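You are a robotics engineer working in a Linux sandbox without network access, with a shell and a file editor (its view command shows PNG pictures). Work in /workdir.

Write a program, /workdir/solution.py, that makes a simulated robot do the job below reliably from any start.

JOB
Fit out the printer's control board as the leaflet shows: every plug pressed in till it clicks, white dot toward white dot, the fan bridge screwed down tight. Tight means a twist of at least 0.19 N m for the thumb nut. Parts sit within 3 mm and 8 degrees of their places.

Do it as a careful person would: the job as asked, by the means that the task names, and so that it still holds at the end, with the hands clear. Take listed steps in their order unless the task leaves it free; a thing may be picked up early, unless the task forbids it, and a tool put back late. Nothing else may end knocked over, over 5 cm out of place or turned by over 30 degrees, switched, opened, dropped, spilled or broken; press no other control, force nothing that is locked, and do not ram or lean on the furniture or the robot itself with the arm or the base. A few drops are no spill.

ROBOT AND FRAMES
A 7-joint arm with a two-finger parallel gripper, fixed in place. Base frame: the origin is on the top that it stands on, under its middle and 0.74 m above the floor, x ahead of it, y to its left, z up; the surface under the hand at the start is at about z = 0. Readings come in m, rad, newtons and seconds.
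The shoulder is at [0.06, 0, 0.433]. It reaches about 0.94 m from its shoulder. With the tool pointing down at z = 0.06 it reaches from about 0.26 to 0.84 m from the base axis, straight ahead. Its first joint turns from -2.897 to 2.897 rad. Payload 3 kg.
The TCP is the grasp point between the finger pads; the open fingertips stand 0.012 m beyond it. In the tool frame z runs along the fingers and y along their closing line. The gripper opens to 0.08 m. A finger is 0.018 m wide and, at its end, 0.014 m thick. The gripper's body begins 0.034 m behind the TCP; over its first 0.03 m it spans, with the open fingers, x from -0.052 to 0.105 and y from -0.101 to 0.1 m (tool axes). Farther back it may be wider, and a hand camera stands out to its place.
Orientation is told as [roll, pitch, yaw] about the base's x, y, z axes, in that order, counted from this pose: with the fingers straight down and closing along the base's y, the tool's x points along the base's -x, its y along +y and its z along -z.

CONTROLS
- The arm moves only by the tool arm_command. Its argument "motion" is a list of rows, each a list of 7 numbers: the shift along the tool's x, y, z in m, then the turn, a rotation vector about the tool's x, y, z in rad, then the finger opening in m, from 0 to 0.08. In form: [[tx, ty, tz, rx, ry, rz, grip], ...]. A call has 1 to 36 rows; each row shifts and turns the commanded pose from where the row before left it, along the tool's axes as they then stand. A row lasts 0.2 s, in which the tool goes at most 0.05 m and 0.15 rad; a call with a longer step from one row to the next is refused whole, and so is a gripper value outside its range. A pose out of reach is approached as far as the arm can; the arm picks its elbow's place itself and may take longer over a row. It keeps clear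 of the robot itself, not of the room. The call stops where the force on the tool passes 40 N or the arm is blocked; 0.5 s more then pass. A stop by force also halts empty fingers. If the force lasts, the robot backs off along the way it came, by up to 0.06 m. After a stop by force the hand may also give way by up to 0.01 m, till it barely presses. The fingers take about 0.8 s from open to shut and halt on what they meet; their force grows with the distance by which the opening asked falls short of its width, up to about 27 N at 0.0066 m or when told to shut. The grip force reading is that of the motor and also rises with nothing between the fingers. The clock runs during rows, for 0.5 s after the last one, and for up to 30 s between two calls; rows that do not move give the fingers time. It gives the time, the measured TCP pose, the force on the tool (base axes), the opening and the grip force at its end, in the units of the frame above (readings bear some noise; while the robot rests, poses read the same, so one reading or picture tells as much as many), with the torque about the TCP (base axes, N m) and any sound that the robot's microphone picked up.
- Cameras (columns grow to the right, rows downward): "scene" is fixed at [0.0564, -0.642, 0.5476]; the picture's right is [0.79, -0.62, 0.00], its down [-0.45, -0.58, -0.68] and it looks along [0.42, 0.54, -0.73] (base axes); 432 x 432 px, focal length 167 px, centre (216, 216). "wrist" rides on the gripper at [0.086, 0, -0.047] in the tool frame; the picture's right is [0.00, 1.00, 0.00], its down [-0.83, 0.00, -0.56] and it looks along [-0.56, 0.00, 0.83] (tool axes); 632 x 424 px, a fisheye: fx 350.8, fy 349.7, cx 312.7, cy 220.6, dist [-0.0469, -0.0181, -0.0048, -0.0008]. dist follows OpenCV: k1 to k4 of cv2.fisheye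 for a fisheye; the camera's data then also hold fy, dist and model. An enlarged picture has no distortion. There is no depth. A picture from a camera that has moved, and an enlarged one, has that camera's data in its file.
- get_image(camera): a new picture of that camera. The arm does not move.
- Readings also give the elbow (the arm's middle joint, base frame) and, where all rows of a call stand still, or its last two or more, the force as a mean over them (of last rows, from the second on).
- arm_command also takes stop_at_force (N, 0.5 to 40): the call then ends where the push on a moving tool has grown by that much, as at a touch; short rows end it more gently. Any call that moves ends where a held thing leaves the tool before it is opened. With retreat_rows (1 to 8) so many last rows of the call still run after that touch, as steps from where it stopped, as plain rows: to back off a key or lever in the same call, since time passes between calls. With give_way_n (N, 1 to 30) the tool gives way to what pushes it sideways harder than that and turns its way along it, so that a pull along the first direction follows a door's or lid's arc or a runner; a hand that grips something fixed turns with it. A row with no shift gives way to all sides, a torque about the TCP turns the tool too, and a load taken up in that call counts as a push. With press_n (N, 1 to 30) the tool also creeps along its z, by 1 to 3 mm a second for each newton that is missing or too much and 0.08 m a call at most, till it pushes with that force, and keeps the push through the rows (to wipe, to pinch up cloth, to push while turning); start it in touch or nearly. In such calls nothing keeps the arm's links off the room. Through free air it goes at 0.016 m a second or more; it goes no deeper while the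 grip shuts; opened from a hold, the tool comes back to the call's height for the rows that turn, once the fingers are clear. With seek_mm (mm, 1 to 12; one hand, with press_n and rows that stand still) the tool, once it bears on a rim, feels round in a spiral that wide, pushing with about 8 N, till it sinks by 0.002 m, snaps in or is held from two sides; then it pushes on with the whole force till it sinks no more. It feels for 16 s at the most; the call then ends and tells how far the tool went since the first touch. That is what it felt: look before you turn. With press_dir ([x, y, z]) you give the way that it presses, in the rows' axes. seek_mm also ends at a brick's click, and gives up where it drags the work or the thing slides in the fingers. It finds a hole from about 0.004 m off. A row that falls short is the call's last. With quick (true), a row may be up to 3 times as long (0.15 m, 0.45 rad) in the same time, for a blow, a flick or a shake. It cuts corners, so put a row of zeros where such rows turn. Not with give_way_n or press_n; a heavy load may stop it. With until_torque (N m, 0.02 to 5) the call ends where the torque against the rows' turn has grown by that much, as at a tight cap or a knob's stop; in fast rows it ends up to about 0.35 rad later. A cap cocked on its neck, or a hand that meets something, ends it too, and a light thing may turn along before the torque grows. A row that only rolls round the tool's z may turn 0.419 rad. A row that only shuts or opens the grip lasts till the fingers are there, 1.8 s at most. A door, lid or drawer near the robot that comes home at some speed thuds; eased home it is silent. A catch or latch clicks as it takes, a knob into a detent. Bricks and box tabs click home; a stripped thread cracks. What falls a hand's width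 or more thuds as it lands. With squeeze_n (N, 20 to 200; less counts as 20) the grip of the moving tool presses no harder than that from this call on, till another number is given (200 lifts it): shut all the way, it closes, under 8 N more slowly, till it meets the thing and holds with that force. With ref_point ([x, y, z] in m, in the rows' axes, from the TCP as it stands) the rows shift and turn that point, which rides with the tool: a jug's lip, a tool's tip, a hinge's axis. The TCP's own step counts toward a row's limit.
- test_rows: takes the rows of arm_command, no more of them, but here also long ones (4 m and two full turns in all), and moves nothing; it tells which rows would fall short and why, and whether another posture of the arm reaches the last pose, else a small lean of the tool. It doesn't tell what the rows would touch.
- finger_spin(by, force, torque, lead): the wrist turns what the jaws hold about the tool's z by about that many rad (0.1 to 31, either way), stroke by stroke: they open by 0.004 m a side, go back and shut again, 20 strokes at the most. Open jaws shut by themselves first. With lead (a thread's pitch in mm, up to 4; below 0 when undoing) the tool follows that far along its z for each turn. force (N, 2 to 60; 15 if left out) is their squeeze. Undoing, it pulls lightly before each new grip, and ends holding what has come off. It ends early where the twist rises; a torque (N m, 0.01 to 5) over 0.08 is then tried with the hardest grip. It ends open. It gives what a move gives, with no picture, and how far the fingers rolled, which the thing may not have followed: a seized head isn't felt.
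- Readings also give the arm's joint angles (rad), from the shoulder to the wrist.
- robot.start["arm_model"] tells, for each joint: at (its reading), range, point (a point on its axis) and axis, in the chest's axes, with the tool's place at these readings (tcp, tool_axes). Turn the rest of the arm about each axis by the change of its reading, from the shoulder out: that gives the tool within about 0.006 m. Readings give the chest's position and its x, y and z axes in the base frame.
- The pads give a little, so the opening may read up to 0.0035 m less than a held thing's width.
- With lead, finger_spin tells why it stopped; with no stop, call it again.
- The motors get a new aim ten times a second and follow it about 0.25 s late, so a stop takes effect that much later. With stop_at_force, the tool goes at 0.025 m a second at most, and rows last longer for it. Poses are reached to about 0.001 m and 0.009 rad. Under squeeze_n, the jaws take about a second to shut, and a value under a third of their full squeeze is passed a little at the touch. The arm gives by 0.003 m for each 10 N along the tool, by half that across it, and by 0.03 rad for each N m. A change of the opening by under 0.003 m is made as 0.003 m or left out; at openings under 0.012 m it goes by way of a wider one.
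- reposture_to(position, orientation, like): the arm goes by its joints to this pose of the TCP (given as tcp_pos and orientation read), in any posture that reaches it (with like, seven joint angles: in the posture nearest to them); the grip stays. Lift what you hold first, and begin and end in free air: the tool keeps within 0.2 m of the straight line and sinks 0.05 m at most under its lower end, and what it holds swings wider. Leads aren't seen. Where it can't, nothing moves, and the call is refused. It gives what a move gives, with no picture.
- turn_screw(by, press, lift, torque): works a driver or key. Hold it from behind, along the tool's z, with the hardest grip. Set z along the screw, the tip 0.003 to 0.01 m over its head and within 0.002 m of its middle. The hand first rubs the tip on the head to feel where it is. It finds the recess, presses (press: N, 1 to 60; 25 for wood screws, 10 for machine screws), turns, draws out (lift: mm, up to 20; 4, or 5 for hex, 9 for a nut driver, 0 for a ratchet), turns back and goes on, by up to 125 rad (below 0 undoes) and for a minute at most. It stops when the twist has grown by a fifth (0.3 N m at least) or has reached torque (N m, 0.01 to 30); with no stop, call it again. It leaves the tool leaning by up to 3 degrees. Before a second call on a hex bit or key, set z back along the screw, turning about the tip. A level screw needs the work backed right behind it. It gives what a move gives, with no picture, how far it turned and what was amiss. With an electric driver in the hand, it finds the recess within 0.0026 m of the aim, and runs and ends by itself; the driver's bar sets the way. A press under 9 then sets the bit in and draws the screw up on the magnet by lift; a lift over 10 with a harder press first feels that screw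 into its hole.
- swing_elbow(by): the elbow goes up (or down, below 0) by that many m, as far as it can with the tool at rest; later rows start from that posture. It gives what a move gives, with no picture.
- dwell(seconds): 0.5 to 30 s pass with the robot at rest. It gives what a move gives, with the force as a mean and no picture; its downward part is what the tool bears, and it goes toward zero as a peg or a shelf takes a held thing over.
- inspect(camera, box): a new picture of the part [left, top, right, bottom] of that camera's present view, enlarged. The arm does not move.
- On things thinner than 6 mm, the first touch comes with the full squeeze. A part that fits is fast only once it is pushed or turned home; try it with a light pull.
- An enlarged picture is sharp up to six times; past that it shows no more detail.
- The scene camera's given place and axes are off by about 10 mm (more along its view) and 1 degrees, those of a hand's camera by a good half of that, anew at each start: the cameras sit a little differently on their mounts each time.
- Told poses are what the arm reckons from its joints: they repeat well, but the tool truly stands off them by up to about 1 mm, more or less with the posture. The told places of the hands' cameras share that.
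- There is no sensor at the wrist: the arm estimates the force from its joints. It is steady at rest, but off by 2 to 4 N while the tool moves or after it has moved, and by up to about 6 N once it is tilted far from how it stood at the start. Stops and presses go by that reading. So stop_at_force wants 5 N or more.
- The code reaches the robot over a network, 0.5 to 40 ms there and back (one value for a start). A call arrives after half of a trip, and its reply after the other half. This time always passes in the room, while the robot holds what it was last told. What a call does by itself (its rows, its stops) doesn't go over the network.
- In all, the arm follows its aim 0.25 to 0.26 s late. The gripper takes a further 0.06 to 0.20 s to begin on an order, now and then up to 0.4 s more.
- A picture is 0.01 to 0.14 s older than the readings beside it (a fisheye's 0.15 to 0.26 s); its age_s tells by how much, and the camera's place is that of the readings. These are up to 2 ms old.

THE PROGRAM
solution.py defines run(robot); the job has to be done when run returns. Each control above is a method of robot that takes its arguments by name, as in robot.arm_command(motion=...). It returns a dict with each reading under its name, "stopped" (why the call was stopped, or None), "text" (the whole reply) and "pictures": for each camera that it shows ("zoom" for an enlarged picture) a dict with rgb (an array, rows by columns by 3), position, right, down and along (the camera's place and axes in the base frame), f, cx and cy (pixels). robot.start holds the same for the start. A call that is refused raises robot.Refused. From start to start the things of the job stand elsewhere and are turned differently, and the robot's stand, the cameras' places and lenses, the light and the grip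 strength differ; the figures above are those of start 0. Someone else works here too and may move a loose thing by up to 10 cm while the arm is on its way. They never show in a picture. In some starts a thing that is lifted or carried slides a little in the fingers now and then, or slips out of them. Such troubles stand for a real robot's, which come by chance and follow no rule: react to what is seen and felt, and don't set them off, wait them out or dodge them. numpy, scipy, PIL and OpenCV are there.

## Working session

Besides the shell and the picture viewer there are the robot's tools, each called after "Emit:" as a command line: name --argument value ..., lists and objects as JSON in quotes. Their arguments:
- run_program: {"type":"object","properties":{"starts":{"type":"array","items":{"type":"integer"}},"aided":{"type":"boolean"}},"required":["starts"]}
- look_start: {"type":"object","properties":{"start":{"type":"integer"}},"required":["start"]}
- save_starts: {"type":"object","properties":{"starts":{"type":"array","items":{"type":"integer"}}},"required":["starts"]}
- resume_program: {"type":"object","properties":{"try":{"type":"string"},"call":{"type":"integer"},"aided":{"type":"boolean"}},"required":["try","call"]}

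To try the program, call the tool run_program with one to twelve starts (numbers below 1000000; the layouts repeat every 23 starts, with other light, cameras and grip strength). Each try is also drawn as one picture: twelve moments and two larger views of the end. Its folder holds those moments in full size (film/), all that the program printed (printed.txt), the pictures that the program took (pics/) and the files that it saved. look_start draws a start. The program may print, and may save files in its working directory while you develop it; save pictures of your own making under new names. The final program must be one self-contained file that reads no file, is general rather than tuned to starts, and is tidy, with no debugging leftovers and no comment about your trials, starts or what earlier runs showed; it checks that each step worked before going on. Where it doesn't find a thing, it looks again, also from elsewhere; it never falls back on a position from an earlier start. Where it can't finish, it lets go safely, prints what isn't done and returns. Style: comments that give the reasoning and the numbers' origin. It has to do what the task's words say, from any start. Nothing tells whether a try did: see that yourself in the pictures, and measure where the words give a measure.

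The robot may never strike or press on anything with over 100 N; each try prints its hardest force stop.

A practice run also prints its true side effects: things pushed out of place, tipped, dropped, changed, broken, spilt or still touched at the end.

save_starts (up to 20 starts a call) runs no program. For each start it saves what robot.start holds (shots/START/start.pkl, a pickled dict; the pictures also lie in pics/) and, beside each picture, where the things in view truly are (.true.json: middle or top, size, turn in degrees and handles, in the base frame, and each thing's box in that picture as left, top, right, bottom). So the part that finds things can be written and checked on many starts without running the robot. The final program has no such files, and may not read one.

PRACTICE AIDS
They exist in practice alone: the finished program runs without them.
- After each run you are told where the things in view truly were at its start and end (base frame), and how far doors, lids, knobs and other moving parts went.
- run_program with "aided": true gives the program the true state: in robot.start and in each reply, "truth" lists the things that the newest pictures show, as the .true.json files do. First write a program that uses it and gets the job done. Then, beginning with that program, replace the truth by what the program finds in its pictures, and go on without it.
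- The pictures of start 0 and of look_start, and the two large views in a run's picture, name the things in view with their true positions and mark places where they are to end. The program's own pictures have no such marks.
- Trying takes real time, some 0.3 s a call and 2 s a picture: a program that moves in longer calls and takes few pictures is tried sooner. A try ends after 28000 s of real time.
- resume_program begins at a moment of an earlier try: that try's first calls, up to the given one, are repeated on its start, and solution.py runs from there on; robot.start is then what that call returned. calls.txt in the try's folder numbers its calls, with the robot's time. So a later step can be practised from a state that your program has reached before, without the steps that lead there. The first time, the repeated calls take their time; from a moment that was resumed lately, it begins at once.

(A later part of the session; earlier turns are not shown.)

```bash
cd /workdir && cat src/p9_plan.py
```

```text
# ----------------------------------------------------------------------------------------------
# Choosing how to take a part and where to put it.
#
# Most plugs lie on their side. Near the table the hand can lean by some 47 degrees one way and
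# 37 the other, which is nearly a quarter turn: enough to stand a plug on the table, from where it
# is taken again from above. A fuse can't stand, so it goes straight into its socket, leaning.
# A part that lies awkwardly is first laid down in the open, or just shifted there with any grip.
# ----------------------------------------------------------------------------------------------

CLOSINGS = (about(Z, 90) @ FINGERS_DOWN, FINGERS_DOWN, about(X, 90) @ FINGERS_DOWN)     # along the part's x, y, z
FLIPS = (np.eye(3), about(Z, 180))
FIT, STAND_UP, LAY, SHIFT = "fit", "stand", "lay", "shift"
CLEAR = 1.0         # the least planned gap: about the accuracy of the arm


@functools.cache
def profile(kind, axis):
    """The part as seen along a closing axis: points 0.8 mm apart, and where its two sides lie at each."""
    steps, R = np.arange(-26, 26.1, 0.8), CLOSINGS[axis]
    points = np.array([(u, 0, w) for u in steps for w in steps]) @ R.T + kind.shape.middle
    enter, leave = kind.shape.crossings(points, np.tile(R[:, 1], (len(points), 1)))
    hit = leave > enter
    keep = hit.any(1)
    return points[keep], np.where(hit, enter, np.inf).min(1)[keep], np.where(hit, leave, -np.inf).max(1)[keep]


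@functools.cache
def grips(kind, axis, tilt):
    """Where fingers from this direction hold a part: the TCP in its frame, the width, the pads' area in touch."""
    points, near, far = profile(kind, axis)
    R = CLOSINGS[axis] @ about(Y, tilt)
    x, _, z = ((points - kind.shape.middle) @ R).T.astype(np.float32)
    places = np.array([(u, 0, z.min() - TIP + depth) for u in np.arange(-15, 15.1, 1.5) for depth in range(2, 22)], np.float32)
    ahead = z - places[:, 2:]
    inside = np.minimum(FINGER_HALF - abs(x - places[:, :1]), TIP - ahead)
    # The jaws stop on the widest thing that they might meet, and hold where both of them touch.
    low = np.where(inside > -2, near, np.inf).min(1, keepdims=True)
    high = np.where(inside > -2, far, -np.inf).max(1, keepdims=True)
    area = 0.64 * ((inside > 0.5) & (ahead > -4.7) & (near < low + 0.25) & (far > high - 0.25)).sum(1)
    good = (area > 6) & ((high - low)[:, 0] > 4)        # a thinner hold can't be told from empty jaws
    places, low, high = places[good], low[good], high[good]
    return kind.shape.middle + (places + (low + high) / 2 * Y) @ R.T, (high - low)[:, 0].astype(float), area[good]


def leaning(kind, up, fingers_along, lean):
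    """The part on the level z = 0 with its side `up` on top, tipped by `lean` degrees to right the hand."""
    R = swing(up, Z)
    R = about(unit(np.cross(R @ fingers_along, -Z)), lean) @ R
    return pose(R, -(kind.shape.corners @ R[2]).min() * Z)


class Move:
    """A way to take a part (`grasp`, the tool in its frame) and to let it go (`rest`, as leaning() gives it)."""

    def __init__(self, purpose, up, taken, grasp, width, lean, cost):
        self.purpose, self.up, self.grasp, self.width, self.lean, self.cost = purpose, up, grasp, width, lean, cost
        self.tool = taken @ grasp
        self.opening = self.posture = self.goal = self.goal_posture = None


class Planner:
    """Plans the next move of a part toward the pose `slot`, or with `aside` out of the way.

    `alone` plans as if no other loose part were there. `slack` lets the fingertips come that much
    nearer to what the part lies on, or touch it.
    """

    def __init__(self, bench, part, slot, aside=False, alone=False, slack=0.0):
        self.bench, self.arm, self.part, self.kind = bench, bench.arm, part, part.kind
        self.slot, self.aside, self.slack = slot, aside, slack
        self.may_shift = aside or not part.moves or slack > 0   # once in the open, a part gains little by another place
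        self.obstacles = bench.obstacles(but=bench.loose() if alone else [part])

    def square_grips(self):
        """Grips on two opposite faces: (the part's pose, the tool's axes and places in it, widths, costs)."""
        kind, T = self.kind, self.part.T
        poses = [T @ pose(about(Z, a)) for a in range(0, 180, 15)] if kind.round and abs(T[2, 2]) > 0.9 else [T]
        axes = (1,) if kind.round or kind is BRIDGE else range(3)
        for T, axis, tilt, flip in itertools.product(poses, axes, range(0, 360, 3), FLIPS):
            R = CLOSINGS[axis] @ about(Y, tilt) @ flip
            tool_up = T[2, :3] @ R
            if tool_up[2] < -0.45 and abs(tool_up[1]) < 0.5:
                places, widths, areas = grips(kind, axis, tilt)
                # A firm hold is wanted, about the middle of the pads and no deeper than it need be.
                beside, _, ahead = ((kind.shape.middle - places) @ R).T
                yield T, R, places, widths, 60 / areas + 0.02 * abs(beside) - 0.02 * ahead

    def rough_grips(self):
        """Level grips round the part's middle at any angle to its faces, like square_grips()."""
        shape, T = self.kind.shape, self.part.T
        offsets = np.array([(u, 0, w) for u in range(-8, 9, 2) for w in range(-12, 3, 2)], float)
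        for yaw, pitch in itertools.product(range(0, 360, 12), range(-48, 49, 12)):
            R = T[:3, :3].T @ about(Z, yaw) @ about(Y, pitch) @ FINGERS_DOWN
            across = (shape.corners - shape.middle) @ R[:, 1]
            places = shape.middle + (offsets + (across.min() + across.max()) / 2 * Y) @ R.T
            costs = 0.3 * np.ptp(across) + 0.03 * offsets[:, 0] ** 2 + 0.03 * (offsets[:, 2] + 3) ** 2
            if np.ptp(across) < 60:
                yield T, R, places, np.full(len(places), np.ptp(across)), costs

    def leans(self, purpose, up, limit, R, places, width):
        """For each finger place, the least lean at which the part can be set down with the hand clear."""
        ground = -self.slot[2, 3] if purpose is FIT else 0
        spare = 5.3 if purpose is FIT and self.kind is NUT else CLEAR     # so that turning fingers pass over the fans
        needed = np.full(len(places), np.inf)
        for lean in range(limit, -1, -1):
            rest = leaning(self.kind, up, R[:, 2], lean)
            height, tool_up = apply(rest, places)[:, 2], rest[2, :3] @ R
            needed[(height + lowest(HAND, tool_up) > ground + 2 * CLEAR)
                   & (height + lowest(fingers(width), tool_up) > spare)] = lean
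        return needed

    def purposes(self, R):
        """What a square grip from this direction may serve for: (purpose, side on top, most lean, cost)."""
        kind, slant, moves = self.kind, angle_between(R[:, 2], -Z), self.part.moves
        upright = self.part.T[2, 2] > 0.9
        if not self.aside and (slant < 7 or (slant < 55 and not kind.lean)):
            # With the camera under a leaning hand, the socket is hardly seen.
            yield FIT, Z, 0 if slant < 7 else 14, 0.25 * min(slant, 6) + 0.02 * slant + 16 * (R[2, 0] < -0.3)
        if slant < 75 and (self.may_shift if upright else kind.lean):
            yield STAND_UP, Z, kind.lean, 5 + 0.01 * slant + 5 * (not kind.lean)
        for up in (X, -X):
            if angle_between(R[:, 2], -up) < 65 and not upright and kind is not BRIDGE:
                yield LAY, up, 14, 10 + 0.02 * angle_between(R[:, 2], -up) + 4 * moves

    def candidates(self):
        """Lists of moves, one for each direction and purpose, that keep the hand above the ground."""
        uses = [(grip, self.purposes(grip[1])) for grip in self.square_grips()]
        if self.may_shift:
            uses += [(grip, [(SHIFT, self.part.T[2, :3], 14, 11)]) for grip in self.rough_grips()]
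        for (T, R, places, widths, costs), purposes in uses:
            tcps = apply(T, places)
            tips = tcps[:, None] + stack((outline(2 * FINGER_HALF, widths.max(initial=0) + 30), TIP)) @ (T[:3, :3] @ R).T
            free = (tips[..., 2] - self.bench.floor_at(tips)).min(1) > max(CLEAR - self.slack, 0)
            free &= tcps[:, 2] + lowest(HAND, T[2, :3] @ R) > CLEAR
            if free.any():
                failures = sum(norm(tool[:3, 3] - self.part.middle) < 25 and apart(tool, T @ pose(R))[1] < 20
                               for tool in self.bench.failed_grips)
                for purpose, up, limit, cost in purposes:
                    yield costs[free] + cost + 3 * failures, (purpose, up, limit, T, R, places[free], widths[free])

    def can_take(self, move):
        """Find an opening with which the fingers get down round the part."""
        own = self.part.boxes
        for h in (0, 30, 60):       # the robot's plate and the leaflet overhang the table
            if gap(placed(HAND, shifted(move.tool, h * Z)), np.vstack([self.obstacles, own]), CLEAR) < CLEAR:
                return False
        tool = shifted(move.tool, self.slack * Z)
        for margin, cost in ((8, 0), (5, 0.3), (3, 1)):
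            move.opening = min(move.width + 2 * margin, 80)
            if gap(placed(fingers(move.opening, move.width), tool), self.obstacles, CLEAR) >= CLEAR:
                way = np.vstack([placed(fingers(move.opening), shifted(tool, h * Z)) for h in (0, 7, 15, 25)])
                if gap(way, np.vstack([self.obstacles, own]), CLEAR) > 0.5 * CLEAR:
                    move.cost += cost
                    return True
        return False

    def room_at(self, move, goal):
        """The hand's gap to everything when the part is at `goal` and the fingers open to let go."""
        return gap(placed(np.vstack([HAND, fingers(move.width + 6, move.width)]), goal @ move.grasp), self.obstacles, 3)

    def can_fit(self, move, short=0.0):
        """Find the turn and the least lean with which the hand gets the part to its place, or that much short of it."""
        options = []
        for a in self.kind.turns[::3 if self.kind.round else 1]:
            for lean in range(move.lean, 15 if move.grasp[2, 2] > -0.99 else 1, 2):
                goal = self.slot @ pose(about(Z, a)) @ leaning(self.kind, Z, move.grasp[:3, 2], lean)
                room = self.room_at(move, shifted(goal, short * Z))
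                if room >= CLEAR:
                    posture, cost = self.arm.best_posture(goal @ move.grasp, self.obstacles, move.posture, 0.1)
                    options.append((cost + 0.4 * (3 - room) + 3 * (lean ** 2 - move.lean ** 2) / 225, lean, goal, posture))
                    break
        if options:
            cost, move.lean, move.goal, move.goal_posture = min(options, key=lambda option: option[0])
            move.cost += cost
        return move.goal_posture is not None

    def can_set_down(self, move):
        """Find a bare spot near by, and a turn, for setting the part on the table."""
        rest, best = leaning(self.kind, move.up, move.grasp[:3, 2], move.lean), math.inf
        grasps = [move.grasp]
        if move.purpose is LAY:     # it is to be taken next with the hand leaning far over its top end
            slant, flip = (42, FLIPS[1]) if self.kind.lean else (54, FLIPS[0])
            grasps.append(pose(about(Z, heading(move.up)) @ about(Y, slant) @ FINGERS_DOWN @ flip,
                               12 * move.up + self.kind.height * Z))
        hand = np.vstack([self.kind.boxes, *[placed(np.vstack([HAND, fingers(move.width + 16)]), grasp) for grasp in grasps]])
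        for spot in self.bench.bare_spots(self.part, self.slot[:3, 3], 130 * self.aside):
            for a in range(0, 360, 20):
                goal = pose(about(Z, a), spot) @ rest
                if gap(placed(hand, goal), self.obstacles[len(TABLE):], 10) < 10:
                    continue
                posture, cost = self.arm.best_posture(goal @ move.grasp, self.obstacles, move.posture, 0.15)
                if cost < best and move.purpose is LAY:
                    cost += self.arm.best_posture(goal @ grasps[1], self.obstacles, posture, 0.15)[1]
                if cost < best:
                    best, move.goal, move.goal_posture = cost, goal, posture
            if best < 0.8:
                break
            best -= 0.04        # each farther spot has to be better by that much
        return move.goal is not None

    def first_workable(self, costs, purpose, up, limit, T, R, places, widths):
        """The cheapest of these finger places that the arm reaches and that collides with nothing."""
        leans = self.leans(purpose, up, limit, R, places, widths.max())
        costs = costs + 3 * (leans / (limit + 1)) ** 2
        strays = abs(norm((apply(T, places) - SHOULDER)[:, :2], axis=1) - 500)      # from the middle of the reach
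        for _ in range(16):
            i = costs.argmin()
            if costs[i] == math.inf:
                break
            move = Move(purpose, up, T, pose(R, places[i]), widths[i], int(leans[i]), costs[i])
            costs[norm(places - places[i], axis=1) < 2.5] = math.inf
            if self.can_take(move):
                move.posture, effort = self.arm.best_posture(move.tool, self.obstacles, pull=0.15)
                move.cost += effort
                if move.posture is None:
                    costs[strays > strays[i] - 3] = math.inf
                elif purpose is not FIT or self.can_fit(move):
                    return move
        return None

    def moves(self):
        """Workable moves, the best first."""
        found = []
        for costs, details in sorted(self.candidates(), key=lambda item: item[0].min()) + [(None, None)]:
            found.sort(key=lambda move: move.cost)
            while found and (costs is None or found[0].cost < costs.min() + 0.5):
                move = found.pop(0)
                if move.purpose is FIT or self.can_set_down(move):
                    yield move
            move = costs is not None and self.first_workable(costs, *details)
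            found += [move] if move else []

    def hindrances(self):
        """The loose parts that are in the way of the best moves."""
        found = []
        for move in itertools.islice(self.moves(), 12):
            tools = [move.tool, shifted(move.tool, 20 * Z)] + [move.goal @ move.grasp] * (move.purpose is FIT)
            hand = np.vstack([placed(np.vstack([HAND, fingers(move.opening, move.width)]), tool) for tool in tools])
            found += [part for part in self.bench.loose() if part not in [self.part, *found] and gap(hand, part.boxes) < 2 * CLEAR]
        return found

    def way_out(self, grasp, width):
        """A move that puts the part, held as it is, on the table: upright if it can be, else with the hand straight."""
        for purpose, up, limit in ((STAND_UP, Z, self.kind.lean), (SHIFT, -grasp[:3, 2], 0)):
            lean = self.leans(purpose, up, limit, grasp[:3, :3], grasp[None, :3, 3], width)[0]
            move = Move(purpose, up, self.part.T, grasp, width, min(lean, limit), 0)
            if (lean <= limit or purpose is SHIFT) and self.can_set_down(move):
                return move
        raise Mishap("there is no room to put the part down")
```

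```bash
cd /workdir && cat src/p4_things.py
```

```text
# ----------------------------------------------------------------------------------------------
# The things of the job. All sizes were measured by fitting these models to enlarged pictures.
# A part's frame: the middle of its underside, z up as it is fitted, its white dot toward +y.
# ----------------------------------------------------------------------------------------------

class Kind:
    """A kind of part.

    `blocks` are (w, d, z0, z1, y, axes): its bulk, and the axes along which fingers may close on
    each piece. `turns` are the turns about z that leave it the same. `lean` is how far from
    upright it may be let go on the table and still settle upright, about half its tipping angle.
    `mark` is the pose of its white dot. `cube` tells that its body looks much the same from all sides.
    """

    def __init__(self, name, main, solids, blocks, turns=(0,), lean=0, mark=None, fillers=(), spacing=1.0, cube=False):
        self.name, self.main, self.blocks, self.turns, self.lean = name, main, blocks, turns, lean
        self.mark = mark
        self.shape = Shape(solids + ([] if mark is None else [dot(mark)]), spacing, fillers)
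        self.boxes = np.array([box((-w / 2, y - d / 2, z0), (w / 2, y + d / 2, z1)) for w, d, z0, z1, y, _ in blocks])
        self.height = self.shape.high[2]
        self.radius = norm(self.shape.high - self.shape.low) / 2
        self.round = len(turns) > 2
        # Other poses, in its own frame, that only small things tell from the true one.
        centre = np.mean(blocks[-1][2:4]) * Z
        tips = [np.eye(3), about(Y, 180)] + [about(axis, a) for axis in (X, Y) for a in (-90, 90) if cube]
        spins = [about(Z, a) for a in range(0, 360, 90 if cube else 180) if a not in turns[1:]]
        self.lookalikes = [pose(A @ B, centre - A @ B @ centre) for A in tips for B in spins][1:]


def keyed_foot(w, d, height, key):
    side = outline(w, d, key=key)
    return stack((outline(w - 1.6, d - 1.6, key=key - 0.5), 0), (side, 0.8), (side, height))


def dot(T):
    return "white", apply(T, prism(circle(1.5, sides=12), 0, 0.1))


def driver(name, colour):
    return Kind(name, colour,
                [("black", keyed_foot(12.4, 19, 8, 3)), ("purple", block(16.5, 25, 8, 9.6, bevel=0.3)),
                 (colour, block(13.2, 13.7, 9.6, 11.7, 0, -1)),
                 *[(colour, block(1.4, 13.6, 11.7, 22.9, x, -1)) for x in (-5.75, 5.75)]],
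                [(12.4, 19, 0, 8, 0, ""), (16.5, 25, 8, 9.6, 0, "xy"), (13.2, 13.7, 9.6, 22.9, -1, "xy")],
                lean=13, mark=pose(p=(5.4, 9.6, 9.6)), fillers=[(colour, block(11.5, 13.4, 11.7, 22.8, 0, -1))])


def fuse(name, colour):
    blades = [stack((outline(0.3, 3.5, 0, y), 0), (outline(1.2, 5.2, 0, y), 0.7), (outline(1.2, 5.2, 0, y), 6.7))
              for y in (-4.6, 4.6)]
    return Kind(name, colour, [(colour, block(5.3, 19, 6.7, 19, bevel=0.7)), *[("white", b) for b in blades]],
                [(1.2, 14.4, 0, 6.7, 0, ""), (5.3, 19, 6.7, 19, 0, "xy")], turns=(0, 180))


ANY_TURN = tuple(range(0, 360, 15))
BLUE, GOLD = driver("blue driver", "blue"), driver("gold driver", "yellow")
RED, YELLOW = fuse("red fuse", "red"), fuse("yellow fuse", "yellow")
GREEN = Kind("green plug", "green",
             [("green", keyed_foot(12, 9, 7.9, 2.5)), ("green", block(15, 15, 7.9, 21.8, bevel=0.8)),
              *[("black", block(4.6, 0.1, 10.8, 16.9, x, -7.55)) for x in (-3.6, 3.6)]],
             [(12, 9, 0, 7.9, 0, ""), (15, 15, 7.9, 21.8, 0, "xy")], lean=10, mark=pose(p=(5, 5, 21.8)), cube=True)
RELAY = Kind("relay", "orange",
             [("black", keyed_foot(12, 16, 5.9, 3)), ("orange", block(17, 22, 5.9, 23.8, bevel=0.8))],
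             [(12, 16, 0, 5.9, 0, ""), (17, 22, 5.9, 23.8, 0, "xy")], lean=10, mark=pose(p=(5.5, 8, 23.8)), cube=True)
RADIO = Kind("wireless module", "blue",
             [("black", keyed_foot(6, 19, 7.9, 2)), ("blue", block(1.6, 24, 7.9, 39.9)),
              ("white", block(2.6, 21.2, 10.2, 29.4, -2.0, bevel=0.5)), ("black", block(2.6, 20.2, 10.4, 29.4, 2.0)),
              *[("yellow", block(0.1, 1.2, 32, 38, -0.85, y)) for y in np.arange(-8.6, 4, 3)]],
             [(6, 19, 0, 7.9, 0, ""), (1.6, 24, 7.9, 39.9, 0, "y"), (6.7, 21.2, 10.2, 29.4, 0, "x")],
             mark=pose(about(Y, -90), (-0.8, 9, 36)))
STICK = Kind("firmware stick", "teal",
             [("white", block(4.4, 12.1, 0, 12.4)),
              ("teal", stack((rounded(8.3, 18, 3), 12.4), (rounded(8.3, 18, 3), 40.4), (rounded(5.3, 15, 1.5), 42)))],
             [(4.4, 12.1, 0, 12.4, 0, ""), (8.3, 18, 12.4, 42, 0, "xy")], turns=(0, 180))
SPACER = Kind("spacer", "white",
              [("white", stack((circle(7.4), 0), (circle(8), 0.6), (circle(8), 33.4), (circle(7.4), 34))),
               ("any", prism(circle(3.3), -0.03, 34.03))], [(16, 16, 0, 34, 0, "y")], ANY_TURN, lean=12)
NUT = Kind("thumb nut", "yellow",
           [("yellow", prism(circle(12.4), 5, 14)), ("any", prism(circle(3.35), -0.03, 14.03))],
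           [(14, 14, 0, 5, 0, ""), (24.6, 24.6, 5, 14, 0, "y")], ANY_TURN, lean=20,
           fillers=[("yellow", prism(circle(7), 0, 5))])
BRIDGE = Kind("fan bridge", "orange",
              [("orange", block(220, 44, 0, 4)), *[("any", prism(circle(3.45, x, 0, 12), -0.03, 4.03)) for x in (-96, 96)],
               *[("black", prism(rounded(40, 40, 3) + [x, 0], 4, 14)) for x in (-46, 0, 46)],
               *[("white", prism(circle(8.2, x, 0, 16), 14, 14.03)) for x in (-46, 0, 46)]],
              [(220, 44, 0, 4, 0, "y"), (132, 40, 4, 14, 0, "y")], turns=(0, 180), lean=20, spacing=2)
KINDS = (BLUE, GOLD, GREEN, RED, YELLOW, RELAY, RADIO, STICK, SPACER, BRIDGE, NUT)

# The board's frame: the middle of the circuit board's top, x along it, y toward the leaflet.
BOARD_TOP = 9.8
POSTS = ((-96, 35), (96, 35))
POST_TOP = 45.4
SEAT = 1.4          # the sockets' floor
SOCKETS = [  # plug, x, y, opening w and d, height; in the leaflet's order (its steps 2 to 7)
    *[(BLUE, x, 35, 13.05, 19.6, 7.4) for x in (-64, -32, 0, 32)], (GOLD, 64, 35, 13.05, 19.6, 7.4),
    *[(GREEN, x, -40, 12.6, 9.6, 7.4) for x in (-92, -66, -40)],
    (RED, -12, -40, 1.8, 15, 6.3), (YELLOW, 10, -40, 1.8, 15, 6.3), (RELAY, 38, -40, 12.6, 16.6, 5.4),
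    (RADIO, 68, -40, 6.6, 19.6, 7.4), (STICK, 94, -40, 5, 12.5, 10.5)]
BRIDGE_SEAT = SEAT + SPACER.height

# The leaflet's steps: a part, its place on the board, and how deep it goes in or on. A nut's
# place is on the tip of its thread.
STEPS = [*[(kind, (x, y, SEAT), h - SEAT) for kind, x, y, _, _, h in SOCKETS],
         *[(SPACER, (x, y, SEAT), POST_TOP - SEAT) for x, y in POSTS],
         (BRIDGE, (0, 35, BRIDGE_SEAT), POST_TOP - BRIDGE_SEAT),
         *[(NUT, (x, y, POST_TOP - 0.5), 0.5) for x, y in POSTS]]


def board_model():
    solids = [("pcb", block(220, 140, -1.6, 0))]
    boxes = [box((-110, -70, -6), (110, 70, 0)), box((-129, -87, -10), (129, 87, -5.7)),
             box((-105, -8, 0), (-83, 2, 8)), box((-71, 61, 0), (71, 68, 6))]
    for kind, x, y, w, d, h in SOCKETS:
        wall = 1.5 if kind is STICK else 2
        profile = ((wall, 0), (wall, h), (1, h), (0, h - 1), (0, 0))    # with the 1 mm lead-in
        solids += [("any", stack(*[(outline(w + 2 * out, d + 2 * out, x, y)[[k - 1, k]], z) for out, z in profile]))
                   for k in range(4)]
        boxes.append(box((x - w / 2 - wall, y - d / 2 - wall, 0), (x + w / 2 + wall, y + d / 2 + wall, h)))
        if len(kind.turns) == 1:
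            solids.append(dot(pose(p=(x + w / 2 + 2.7, y + d / 2 + 6.2, -0.05))))
    solids += [("any", block(12.7, 6.3, 0, 6, x, 64.5)) for x in range(-64, 65, 32)]
    solids += [("any", prism(circle(4, x, -3, 16), 0, 7.8)) for x in (-100, -88)]
    for x, y in POSTS:
        thread, tip = circle(3.05, x, y, 16), circle(2.2, x, y, 16)
        solids += [("any", prism(circle(2.8, x, y, 16), 0, 35.4)),
                   ("any", stack((thread, 35.4), (thread, 45.1), (tip, POST_TOP)))]
        boxes.append(box((x - 3, y - 3, 0), (x + 3, y + 3, POST_TOP)))
    return Shape(solids, 1.6, [("any", block(258, 174, -9.8, -5.8))]), np.array(boxes)


BOARD, BOARD_BOXES = board_model()
WALL = np.array([box((-2000, 390, 0), (2000, 900, 2000))])      # behind the leaflet, with its cable trunk
PCB, PLATE = Shape([("pcb", block(220, 140, -1.6, 0))], 50), Shape([("white", block(258, 174, -9.8, -5.8))], 50)
TERMINALS = Shape([("green", block(w + 5, d + 5, 0, h, x, y)) for kind, x, y, w, d, h in SOCKETS if kind is GREEN], 50)


def holder_model(pockets):
    """A 6 mm tray with pockets (x, y, w, d) whose walls stand 4.5 mm high."""
    solids = [("white", block(w, d, 6, 10.5, x, y)) for x, y, w, d in pockets]
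    solids.append(("white", prism(rounded(188, 128, 8), 0, 6)))
    return Shape(solids, 2.5), np.array([box(corners.min(0), corners.max(0)) for _, corners in solids])


DRIVER_HOLDER = holder_model([(x, y, 17.6, 24.2) for x in (-60, 0, 60) for y in (-35, 35)])
PLUG_HOLDER = holder_model([*[(x, 35, 17.2, 14.2) for x in (-69, -22, 25)], (70, 35, 11.2, 24.2),
                            (-69.5, -35, 6.2, 19.4), (-24, -35, 6.2, 19.4), (46, -35, 9.5, 17.2)])

# The leaflet is a card folded like a roof; its frame is the middle of its front foot.
LEAFLET_HALF, LEAFLET_RIDGE, LEAFLET_BACK = 209, np.array([0, 147, 265]), 190
LEAFLET = Shape([("white", np.array([side * LEAFLET_HALF * X + corner for side in (-1, 1)
                                     for corner in (0 * Y, LEAFLET_RIDGE, LEAFLET_BACK * Y)]))], 6)
LEAFLET_BOXES = np.array([
    box((-LEAFLET_HALF, 0, 0), (LEAFLET_HALF, 0, norm(LEAFLET_RIDGE - foot)), 6, pose(swing(Z, LEAFLET_RIDGE - foot), foot))
    for foot in np.outer(np.linspace(0, LEAFLET_BACK, 4), Y)])


@functools.lru_cache
def finger_shape(opening):
    """The fingers as they hide things from the wrist camera (tool frame)."""
    solids = []
    for side in (-1, 1):
        y = side * (opening / 2 + 7)
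        solids += [("any", block(19, 15, -7, 12.8, 0, y)),
                   ("any", stack((outline(21, 10, 0, y + side * 4), -7), (outline(23, 18, 0, y + side * 13), -34)))]
    return Shape(solids, spacing=50)


def pad_shape(opening):
    """The black finger pads, which show wider on the camera's side; a filler covers their grooved faces."""
    return Shape([("black", block(w, d, -4.75, 10.73, x, side * (opening + d) / 2))
                  for w, d, x in ((17.5, 8.35, -0.05), (0.1, 9.37, 8.75)) for side in (-1, 1)], 0.6,
                 [("any", block(18, 2, -5, 11, 0, side * (opening / 2 + 0.7))) for side in (-1, 1)])
```

```bash
cd /workdir && cat src/pa_job.py
```

```text
# ----------------------------------------------------------------------------------------------
# The job
# ----------------------------------------------------------------------------------------------

TIGHT = 0.21        # N m: a tenth over what is asked for
NUT_SQUEEZE = 32    # N, with which the pads slip on a nut at about 0.3 N m
STROKE = 72         # degrees that the fingers can turn beside the fans
WIDE = 60           # an opening through which the camera sees what is under the hand


class Job:
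    def __init__(self, robot):
        self.arm = Arm(robot)
        self.bench = Bench(self.arm)
        self.part = None            # the part that is being worked on
        self.in_hand = None         # its pose in the tool frame, while it is held
        self.as_taken = None        # the same, as reckoned from where it lay
        self.done = 0               # steps

    # Taking a part and setting it down

    def hover(self, tool, posture):
        """Bring the hand over a pose, in a posture from which it can go down to it."""
        goal = self.arm.over(tool)
        options = postures(goal)
        if not len(options):
            raise NoWay("that is out of reach")
        self.arm.travel(goal, options[norm(options - posture, axis=1).argmin()])

    def rise(self):
        self.arm.line(self.arm.over(self.arm.aim), 12)

    def planners(self, kind, slot):
        """What may be moved next: strays on the board, then a part of this kind, else what may be in its way."""
        bench = self.bench
        wanted = sorted(bench.loose(kind), key=lambda part: (part is not self.part, norm(part.middle - slot[:3, 3])))
        for part in bench.loose():
            if part is not wanted[0] and bench.floor_at(part.middle) == BOARD_TOP:
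                yield Planner(bench, part, slot, aside=True)
        yield from (Planner(bench, part, slot) for part in wanted)

        for part in wanted:
            for other in Planner(bench, part, slot, alone=True).hindrances():
                yield Planner(bench, other, slot, aside=True)
        yield from (Planner(bench, part, slot, slack=slack) for slack in (1.5, 3) for part in wanted)

    def approach(self, planner):
        """Bring the open hand over the part and settle on a move from a close-up of it; None if there is none."""
        arm, part = self.arm, planner.part
        for looks in range(4):
            for move in itertools.islice(planner.moves(), 8):
                distance, angle = apart(arm.pose, arm.over(move.tool))
                DEBUG("plan", kind=part.kind, purpose=move.purpose + "*" * planner.aside, cost=move.cost, lean=move.lean, width=move.width, opening=move.opening, tcp=move.grasp[:3, 3], up=move.tool[2, :3], d=[distance, angle])
                arm.set_grip(WIDE)
                if looks and distance < 25 and angle < 20 and abs(arm.joints - move.posture).max() < 0.6:
                    return move
                with contextlib.suppress(NoWay):
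                    self.hover(move.tool, move.posture)
                    break
            else:
                return None
            if looks == 3:
                return move
            self.part = part
            if not self.bench.refit(part):
                raise Mishap(f"the {part.kind.name} isn't where it was")

    def take(self, move):
        arm, kind = self.arm, self.part.kind
        arm.grip = move.opening
        self.bench.failed_grips.append(move.tool)       # till it has worked
        if arm.line(arm.over(move.tool)) or arm.feel(move.tool) > 2.5:
            DEBUG("down", stopped=arm.reading["stopped"], off=step_between(move.tool, arm.pose)[:3], force=arm.force)
            raise Mishap(f"the hand didn't get down to the {kind.name}")
        arm.set_grip(0)
        DEBUG("grip", off=step_between(move.tool, arm.pose)[:3], width=arm.width, want=move.width, force=arm.force, ff=arm.reading["finger_force"])
        if not (1 if move.purpose is SHIFT else max(1, move.width - 4)) < arm.width < move.width + 2:
            arm.set_grip(move.opening)
            raise Mishap(f"the fingers missed the {kind.name}")
        self.in_hand = inverse(arm.pose) @ move.tool @ inverse(move.grasp)
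        self.in_hand[1, 3] = inverse(move.grasp)[1, 3]      # the jaws centre it
        self.as_taken, arm.load = self.in_hand, placed(kind.boxes, self.in_hand)
        self.rise()
        self.bench.failed_grips.pop()

    def see_held(self, also=np.zeros((0, 3))):
        """Measure how the part sits in the fingers, in a picture that also shows these points; None if it can't be made out."""
        arm, kind = self.arm, self.part.kind
        if arm.width < 0.6:
            raise Mishap(f"the {kind.name} is gone from the fingers")
        tool = arm.pose
        view = self.bench.picture(np.vstack([surroundings(kind, tool @ self.in_hand, 8), also]))
        results = []
        for a in (0, -12, 12, -25, 25, -45, 45):    # it may have slid, and turned about the closing line
            guess = slide(kind.shape, tool @ pose(about(Y, a)) @ self.in_hand, view, 8 if a else 3)
            rating, T = rated_fit(kind, guess, view, COARSE + FINE, (0.02, 200))
            results.append((rating - abs(a) / 300, T))
            if rating > (1.0 if kind is SPACER else 1.3):
                break
        rating, T = best_first(results)[0]
        DEBUG("held", view, kind, T, ratings=[r[0] for r in results], change=step_between(self.in_hand, inverse(tool) @ T) * [1, 1, 1, 57, 57, 57])
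        if rating < 0.8:
            return None
        if kind.round:      # its turn about its own axis can't be seen
            T = T @ pose(about(Z, heading((inverse(T) @ tool @ self.in_hand)[:, 0])))
        # One picture tells its distance to about 1.5 mm; if it hasn't slid, where it lay tells that twice as well.
        middle = apply(T, kind.shape.middle)
        sight, change = unit(middle - view.eye), middle - apply(tool @ self.as_taken, kind.shape.middle)
        if norm(np.cross(sight, change)) < 1.8 and abs(sight @ change) < 4.5:
            T = shifted(T, -0.7 * (sight @ change) * sight)
        DEBUG("depth", along=sight @ change, across=norm(np.cross(sight, change)))
        self.in_hand, self.part.T = inverse(tool) @ T, T
        arm.load = placed(kind.boxes, self.in_hand)
        return view

    def carry(self, move):
        """Bring the held part over its goal; on the way it is no obstacle."""
        if self.part in self.bench.parts:
            self.bench.parts.remove(self.part)
        self.hover(move.goal @ move.grasp, move.goal_posture)

    def set_down(self, move):
        arm, part, kind = self.arm, self.part, self.part.kind
        self.carry(move)
        seen = move.purpose is not SHIFT and self.see_held() is not None
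        grasp, hand = inverse(self.in_hand), np.vstack([HAND, fingers(move.width)])
        for lean in range(90):
            goal = leaning(kind, move.up, grasp[:3, 2], lean)
            goal = pose(about(Z, heading(arm.pose[:3, 1]) - heading((goal @ grasp)[:3, 1])), move.goal[:3, 3] * [1, 1, 0]) @ goal
            spare = lowest(placed(hand, goal @ grasp), Z) - 0.5
            if spare > 0:
                break
        arm.line(arm.over(goal @ grasp))
        # A part whose seat in the fingers isn't known goes down till it touches.
        left = arm.feel(shifted(goal @ grasp, (0 if seen else -min(spare, 10)) * Z), 3)
        DEBUG("set", lean=lean, left=left, off=step_between(goal @ grasp, arm.pose)[:3], force=arm.force)
        if seen and left > 8:
            self.bench.bare[norm(apply(self.bench.board, WORK_AREA) - goal[:3, 3], axis=1) < 90] -= 0.5
            raise Mishap(f"something is in the way of the {kind.name}")
        self.let_go(arm.width + 16)
        part.T = pose(swing(goal[:3, :3] @ move.up, Z) @ goal[:3, :3], goal[:3, 3])
        part.T[2, 3] -= apply(part.T, kind.shape.corners)[:, 2].min()
        part.moves += 1
        self.bench.parts.append(part)

    def let_go(self, opening):
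        self.arm.set_grip(min(opening, 80))
        self.arm.load, self.in_hand = np.zeros((0, 16)), None
        self.rise()

    # Fitting a part

    def sight_place(self, view):
        """The board's pose as a picture from beside the held part has it, or None if it doesn't show there."""
        bench = self.bench
        fitted = [part for part in bench.parts if part.fitted]
        if self.part.kind is NUT:       # the bridge hides the board, and stands for it
            shape, T = next((BRIDGE.shape, part.T) for part in fitted if part.kind is BRIDGE)
        else:
            shape, T = BOARD, bench.board
        view.screens += [(part.kind.shape, part.T) for part in fitted + [self.part] if part.kind.shape is not shape]
        seen, score = fit(shape, slide(shape, T, view, 3), [view], FINE, (T, np.diag([1, 1, 3, 1e5, 1e5, 1e5])))
        DEBUG("place", view, self.part.kind, self.part.T, _board=seen @ inverse(T) @ bench.board, score=score, board=step_between(T, seen) * [1, 1, 1, 57, 57, 57])
        return seen @ inverse(T) @ bench.board if score > 0.36 and apart(seen, T)[0] < 4 else None

    def line_up(self, move, depth):
        """Hold the part squarely over its place, judged from pictures that show both; gives the tool's pose at home."""
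        arm, bench = self.arm, self.bench
        place, sighted = inverse(bench.board) @ move.goal, False
        home = move.goal @ inverse(self.in_hand)
        arm.line(arm.over(home))
        for height in (depth + 9, depth + 3):
            # Each correction goes with a step down, as the joints stick in moves of a millimetre.
            if arm.feel(shifted(home, height * Z)) > 3:
                raise Mishap("something is in the way over the board")
            view = self.see_held(ball(move.goal[:3, 3], 36))
            board = None if view is None else self.sight_place(view)
            sighted |= board is not None
            true_home = (bench.board if board is None else board) @ place @ inverse(self.in_hand)
            DEBUG("lineup", off=step_between(arm.pose, shifted(true_home, height * Z)) * [1, 1, 1, 57, 57, 57], lag=step_between(arm.pose, arm.aim) * [1, 1, 1, 57, 57, 57])
            home = nudged(true_home, 0.5 * step_between(arm.pose, arm.aim) * [1, 1, 0, 1, 1, 1])
        if not sighted and self.part.kind in (SPACER, BRIDGE, NUT):     # no click would tell that these are right
            raise Mishap("the board isn't where it was")
        return home

    def fit_part(self, planner, move, depth):
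        arm, part, kind = self.arm, self.part, self.part.kind
        self.carry(move)
        if self.see_held() is None:
            raise Mishap(f"the {kind.name} can't be made out in the fingers")
        distance, angle = apart(move.grasp, inverse(self.in_hand))
        if distance > 3 or angle > 6:
            move.grasp, move.goal_posture = inverse(self.in_hand), None
            if not planner.can_fit(move, depth / 2):
                raise Mishap(f"the {kind.name} has slid in the fingers")
            self.carry(move)
        home = self.line_up(move, depth)
        arm.heard = ""
        left = arm.feel(shifted(home, -2 * Z), 1.5) - 2
        DEBUG("enter", left=left, off=step_between(home, arm.pose)[:3], force=arm.force, heard=arm.heard)
        part.T = level(move.goal, planner.slot[2, 3])
        if kind is NUT:
            self.screw_down()
        elif kind in (SPACER, BRIDGE):
            self.slip_on(home, left)
        else:
            self.plug_in(move, home, depth, left)
        part.fitted = True
        self.bench.parts.append(part)

    def slip_on(self, home, left):
        """Get a spacer or the bridge all the way down the posts."""
        arm = self.arm
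        if left > 2.5:
            arm.press(10, seek_mm=3)
            left = arm.feel(shifted(arm.aim, (home[2, 3] - 2 - arm.aim[2, 3]) * Z), 1.5) - 2
            DEBUG("seek", left=left, off=step_between(home, arm.pose)[:3], force=arm.force)
        if left > 2.5:
            raise Mishap(f"the {self.part.kind.name} didn't go down the post")
        self.let_go(arm.width + 10)

    def plug_in(self, move, home, depth, left):
        """Press a plug home till it clicks."""
        arm = self.arm
        if move.grasp[2, 2] < -0.95:
            arm.press(28, **({"seek_mm": 3} if left > depth - 1.5 else {}))
        else:
            # A leaning hand is close to the board, so its push is limited by distance. The shift
            # to the side lets the plug come upright as it goes in.
            if left > depth + 0.2:
                arm.press(9, seek_mm=2)
                DEBUG("seek", off=step_between(home, arm.pose)[:3], force=arm.force, heard=arm.heard, stopped=arm.reading["stopped"])
            arm.shift((home[2, 3] - 5 - arm.aim[2, 3]) * Z - 12 * move.goal[:3, 2] * [1, 1, 0], 1, stop_at_force=22)
        DEBUG("press", off=step_between(home, arm.pose)[:3], force=arm.force, heard=arm.heard, stopped=arm.reading["stopped"])
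        entered = arm.pose[2, 3] - home[2, 3] < depth - 1.5
        if "snap" not in arm.heard and not entered:
            raise Mishap(f"the {self.part.kind.name} didn't go into its socket")
        self.let_go(arm.width + 8)
        for force in (26, 31, 36):
            if "snap" not in arm.heard:
                self.press_top(force)
        if "snap" not in arm.heard:
            raise Mishap(f"the {self.part.kind.name} didn't click")

    def hover_square(self, T, height, turns=(0, 90, 180, 270)):
        """Bring the hand upright over a fitted part's pose; gives the tool's pose with the fingertips at that height."""
        arm, obstacles, options = self.arm, self.bench.obstacles(), []
        for a in turns:
            tool = T @ pose(about(Z, a) @ FINGERS_DOWN, (height + TIP) * Z)
            posture, cost = arm.best_posture(tool, obstacles)
            if posture is not None and gap(placed(arm.body(), shifted(tool, 2 * Z)), obstacles) > 0:
                options.append((cost, tool, posture))
        if not options:
            raise Mishap("there is no room for the hand over the board")
        _, tool, posture = min(options, key=lambda option: option[0])
        self.hover(tool, posture)
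        return tool

    def press_top(self, force):
        """Press the shut fingertips on a plug that is in its socket but hasn't clicked.

        Fingers that slid off under that force would strike the board. So the plug must be seen to
        stand straight, and the hand must not drift while the force builds up.
        """
        arm, part, kind = self.arm, self.part, self.part.kind
        arm.set_grip(0)
        tool = self.hover_square(part.T, kind.height)
        view = self.bench.picture(surroundings(kind, part.T, 12))
        view.screens += [(BOARD, self.bench.board)] + [(other.kind.shape, other.T) for other in self.bench.parts if other.fitted]
        guess = slide(kind.shape, shifted(part.T, 2 * Z), view, 4)
        rating, T = rated_fit(kind, guess, view, COARSE + FINE, (0.3, 20))
        off = apply(T, kind.height * Z) - apply(part.T, kind.height * Z)
        DEBUG("before", view, kind, T, ratings=[rating], off=off, lean=angle_between(T[:3, 2], Z))
        if rating < 0.9 or angle_between(T[:3, 2], Z) > 12 or norm(off[:2]) > 4:
            raise Mishap(f"the {kind.name} stands askew in its socket")
        arm.feel(shifted(tool, 8 * Z))
        arm.line(shifted(tool, -3 * Z), 1, stop_at_force=TOUCH)
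        touch = arm.pose
        while "snap" not in arm.heard and arm.force[2] < force and arm.aim[2, 3] > tool[2, 3] - 0.4 * force:
            if arm.shift(-2 * Z, 0.7, stop_at_force=12) or norm(step_between(touch, arm.pose)[:2]) > 3:
                break
            DEBUG("push", off=step_between(tool, arm.pose)[:3], force=arm.force, heard=arm.heard)
        DEBUG("top", off=step_between(tool, arm.pose)[:3], force=arm.force, heard=arm.heard)
        self.rise()

    def screw_down(self):
        """Turn the nut down its thread till the fingers slip on it; make sure of the twist, and that it is down."""
        arm, part = self.arm, self.part
        part.T[2, 3] = self.bench.board[2, 3] + BRIDGE_SEAT + 4
        arm.line(arm.aim @ pose(about(Z, STROKE)))      # the thread takes
        self.let_go(33)
        roll = math.radians(STROKE / 4)
        stroke = [[0, 0, 0, 0, 0, a, grip] for a, grip in [(0, 0)] + [(roll, 0)] * 4 + [(0, 0.033)] + [(-roll, 0.033)] * 4 + [(0, 0.033)]]
        for calls in (11, 2, 4, 11):        # the thread's six turns take 31 strokes
            arm.set_grip(33)
            start = self.hover_square(part.T, 6.5, (0, 180)) @ pose(about(Z, -STROKE / 2))
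            arm.line(arm.over(start))
            stopped = True
            for _ in range(calls):
                if stopped and arm.feel(start) > 2.5:
                    raise Mishap("the fingers didn't get down to the thumb nut")
                stopped = arm.call("arm_command", motion=stroke * 3, squeeze_n=NUT_SQUEEZE)
            stopped = arm.call("finger_spin", by=1.1, force=NUT_SQUEEZE, lead=0.05, torque=TIGHT)
            DEBUG("spin", stopped=stopped, off=step_between(start, arm.pose), rolled=arm.reading.get("fingers rolled"), heard=arm.heard, width=arm.width)
            arm.aim = arm.pose
            arm.rest(squeeze_n=200)
            self.rise()
            arm.set_grip(0)
            top = self.hover_square(part.T, NUT.height)
            arm.feel(shifted(top, 8 * Z))
            height = arm.feel(shifted(top, -4 * Z), 1) - 4
            DEBUG("top", off=step_between(top, arm.pose)[:3], force=arm.force, heard=arm.heard)
            self.rise()
            if "torque asked" in (stopped or "") and abs(height) < 2:
                return
            if height < -3:
                break
        raise Mishap("the thumb nut isn't tight")

    # The whole

    def recover(self):
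        """After a mishap: put down what is still held, and look at what lies there now."""
        arm, bench, part = self.arm, self.bench, self.part
        where = (part.middle if part in bench.loose() and self.in_hand is None else arm.pose[:3, 3]) * [1, 1, 0]
        self.rise()
        if self.in_hand is not None and arm.width > 0.6:
            part.T = arm.pose @ self.in_hand
            self.set_down(Planner(bench, part, part.T).way_out(inverse(self.in_hand), arm.width))
        elif part in bench.parts and self.in_hand is not None:
            bench.parts.remove(part)
        arm.load, self.in_hand = np.zeros((0, 16)), None
        arm.set_grip(WIDE)
        if bench.floor_at(where) == BOARD_TOP:
            bench.scan(bench.check_board())
        else:
            bench.look_at(where, 330, straight_down(X))
            bench.scan(bench.picture())

    def advance(self, kind, place, depth):
        """Make one move toward a step; gives whether the step is done."""
        self.bench.search(kind)
        if not self.bench.loose(kind):
            raise Lost(f"the {kind.name} is nowhere to be seen")
        for planner in self.planners(kind, self.bench.board @ pose(p=place)):
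            move = self.approach(planner)
            if move:
                self.take(move)
                if move.purpose is FIT:
                    self.fit_part(planner, move, depth)
                else:
                    self.set_down(move)
                return move.purpose is FIT
        self.part = self.bench.loose(kind)[0]
        self.bench.look_at(self.part.middle, 150)
        self.bench.refit(self.part)
        raise Lost(f"there is no way to take the {kind.name}")

    def do_step(self, kind, place, depth):
        troubles, recovered = [], 0
        for _ in range(30):
            try:
                if recovered < len(troubles):
                    self.recover()
                    recovered = len(troubles)
                if self.advance(kind, place, depth):
                    return
            except Mishap as mishap:
                DEBUG("MISHAP", text=str(mishap), at=self.arm.pose[:3, 3], t=self.arm.reading["t"])
                troubles.append(mishap)
                if len(troubles) > 10 or sum(isinstance(trouble, Lost) for trouble in troubles) > 2:
                    raise
        raise Mishap(f"the {kind.name} can't be brought to its place")

    def work(self):
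        self.bench.survey()
        DEBUG("START", count=[len(self.bench.loose(kind)) for kind in KINDS], t=self.arm.reading["t"])
        for step in STEPS:
            self.do_step(*step)
            self.done += 1
            DEBUG("DONE", kind=step[0], t=self.arm.reading["t"])

    def withdraw(self):
        """Lower what is still held till it touches and let it go; lift the hand clear."""
        arm = self.arm
        if self.in_hand is not None:
            arm.feel(shifted(arm.aim, -arm.aim[2, 3] * Z))
            self.let_go(arm.width + 16)
        self.rise()
        arm.travel(shifted(arm.aim, 80 * Z))


def run(robot):
    job = Job(robot)
    try:
        job.work()
    except Mishap as mishap:
        print(f"Not finished, as {mishap}. Not fitted: " + ", ".join(kind.name for kind, _, _ in STEPS[job.done:]))
    with contextlib.suppress(Mishap):
        job.withdraw()
```

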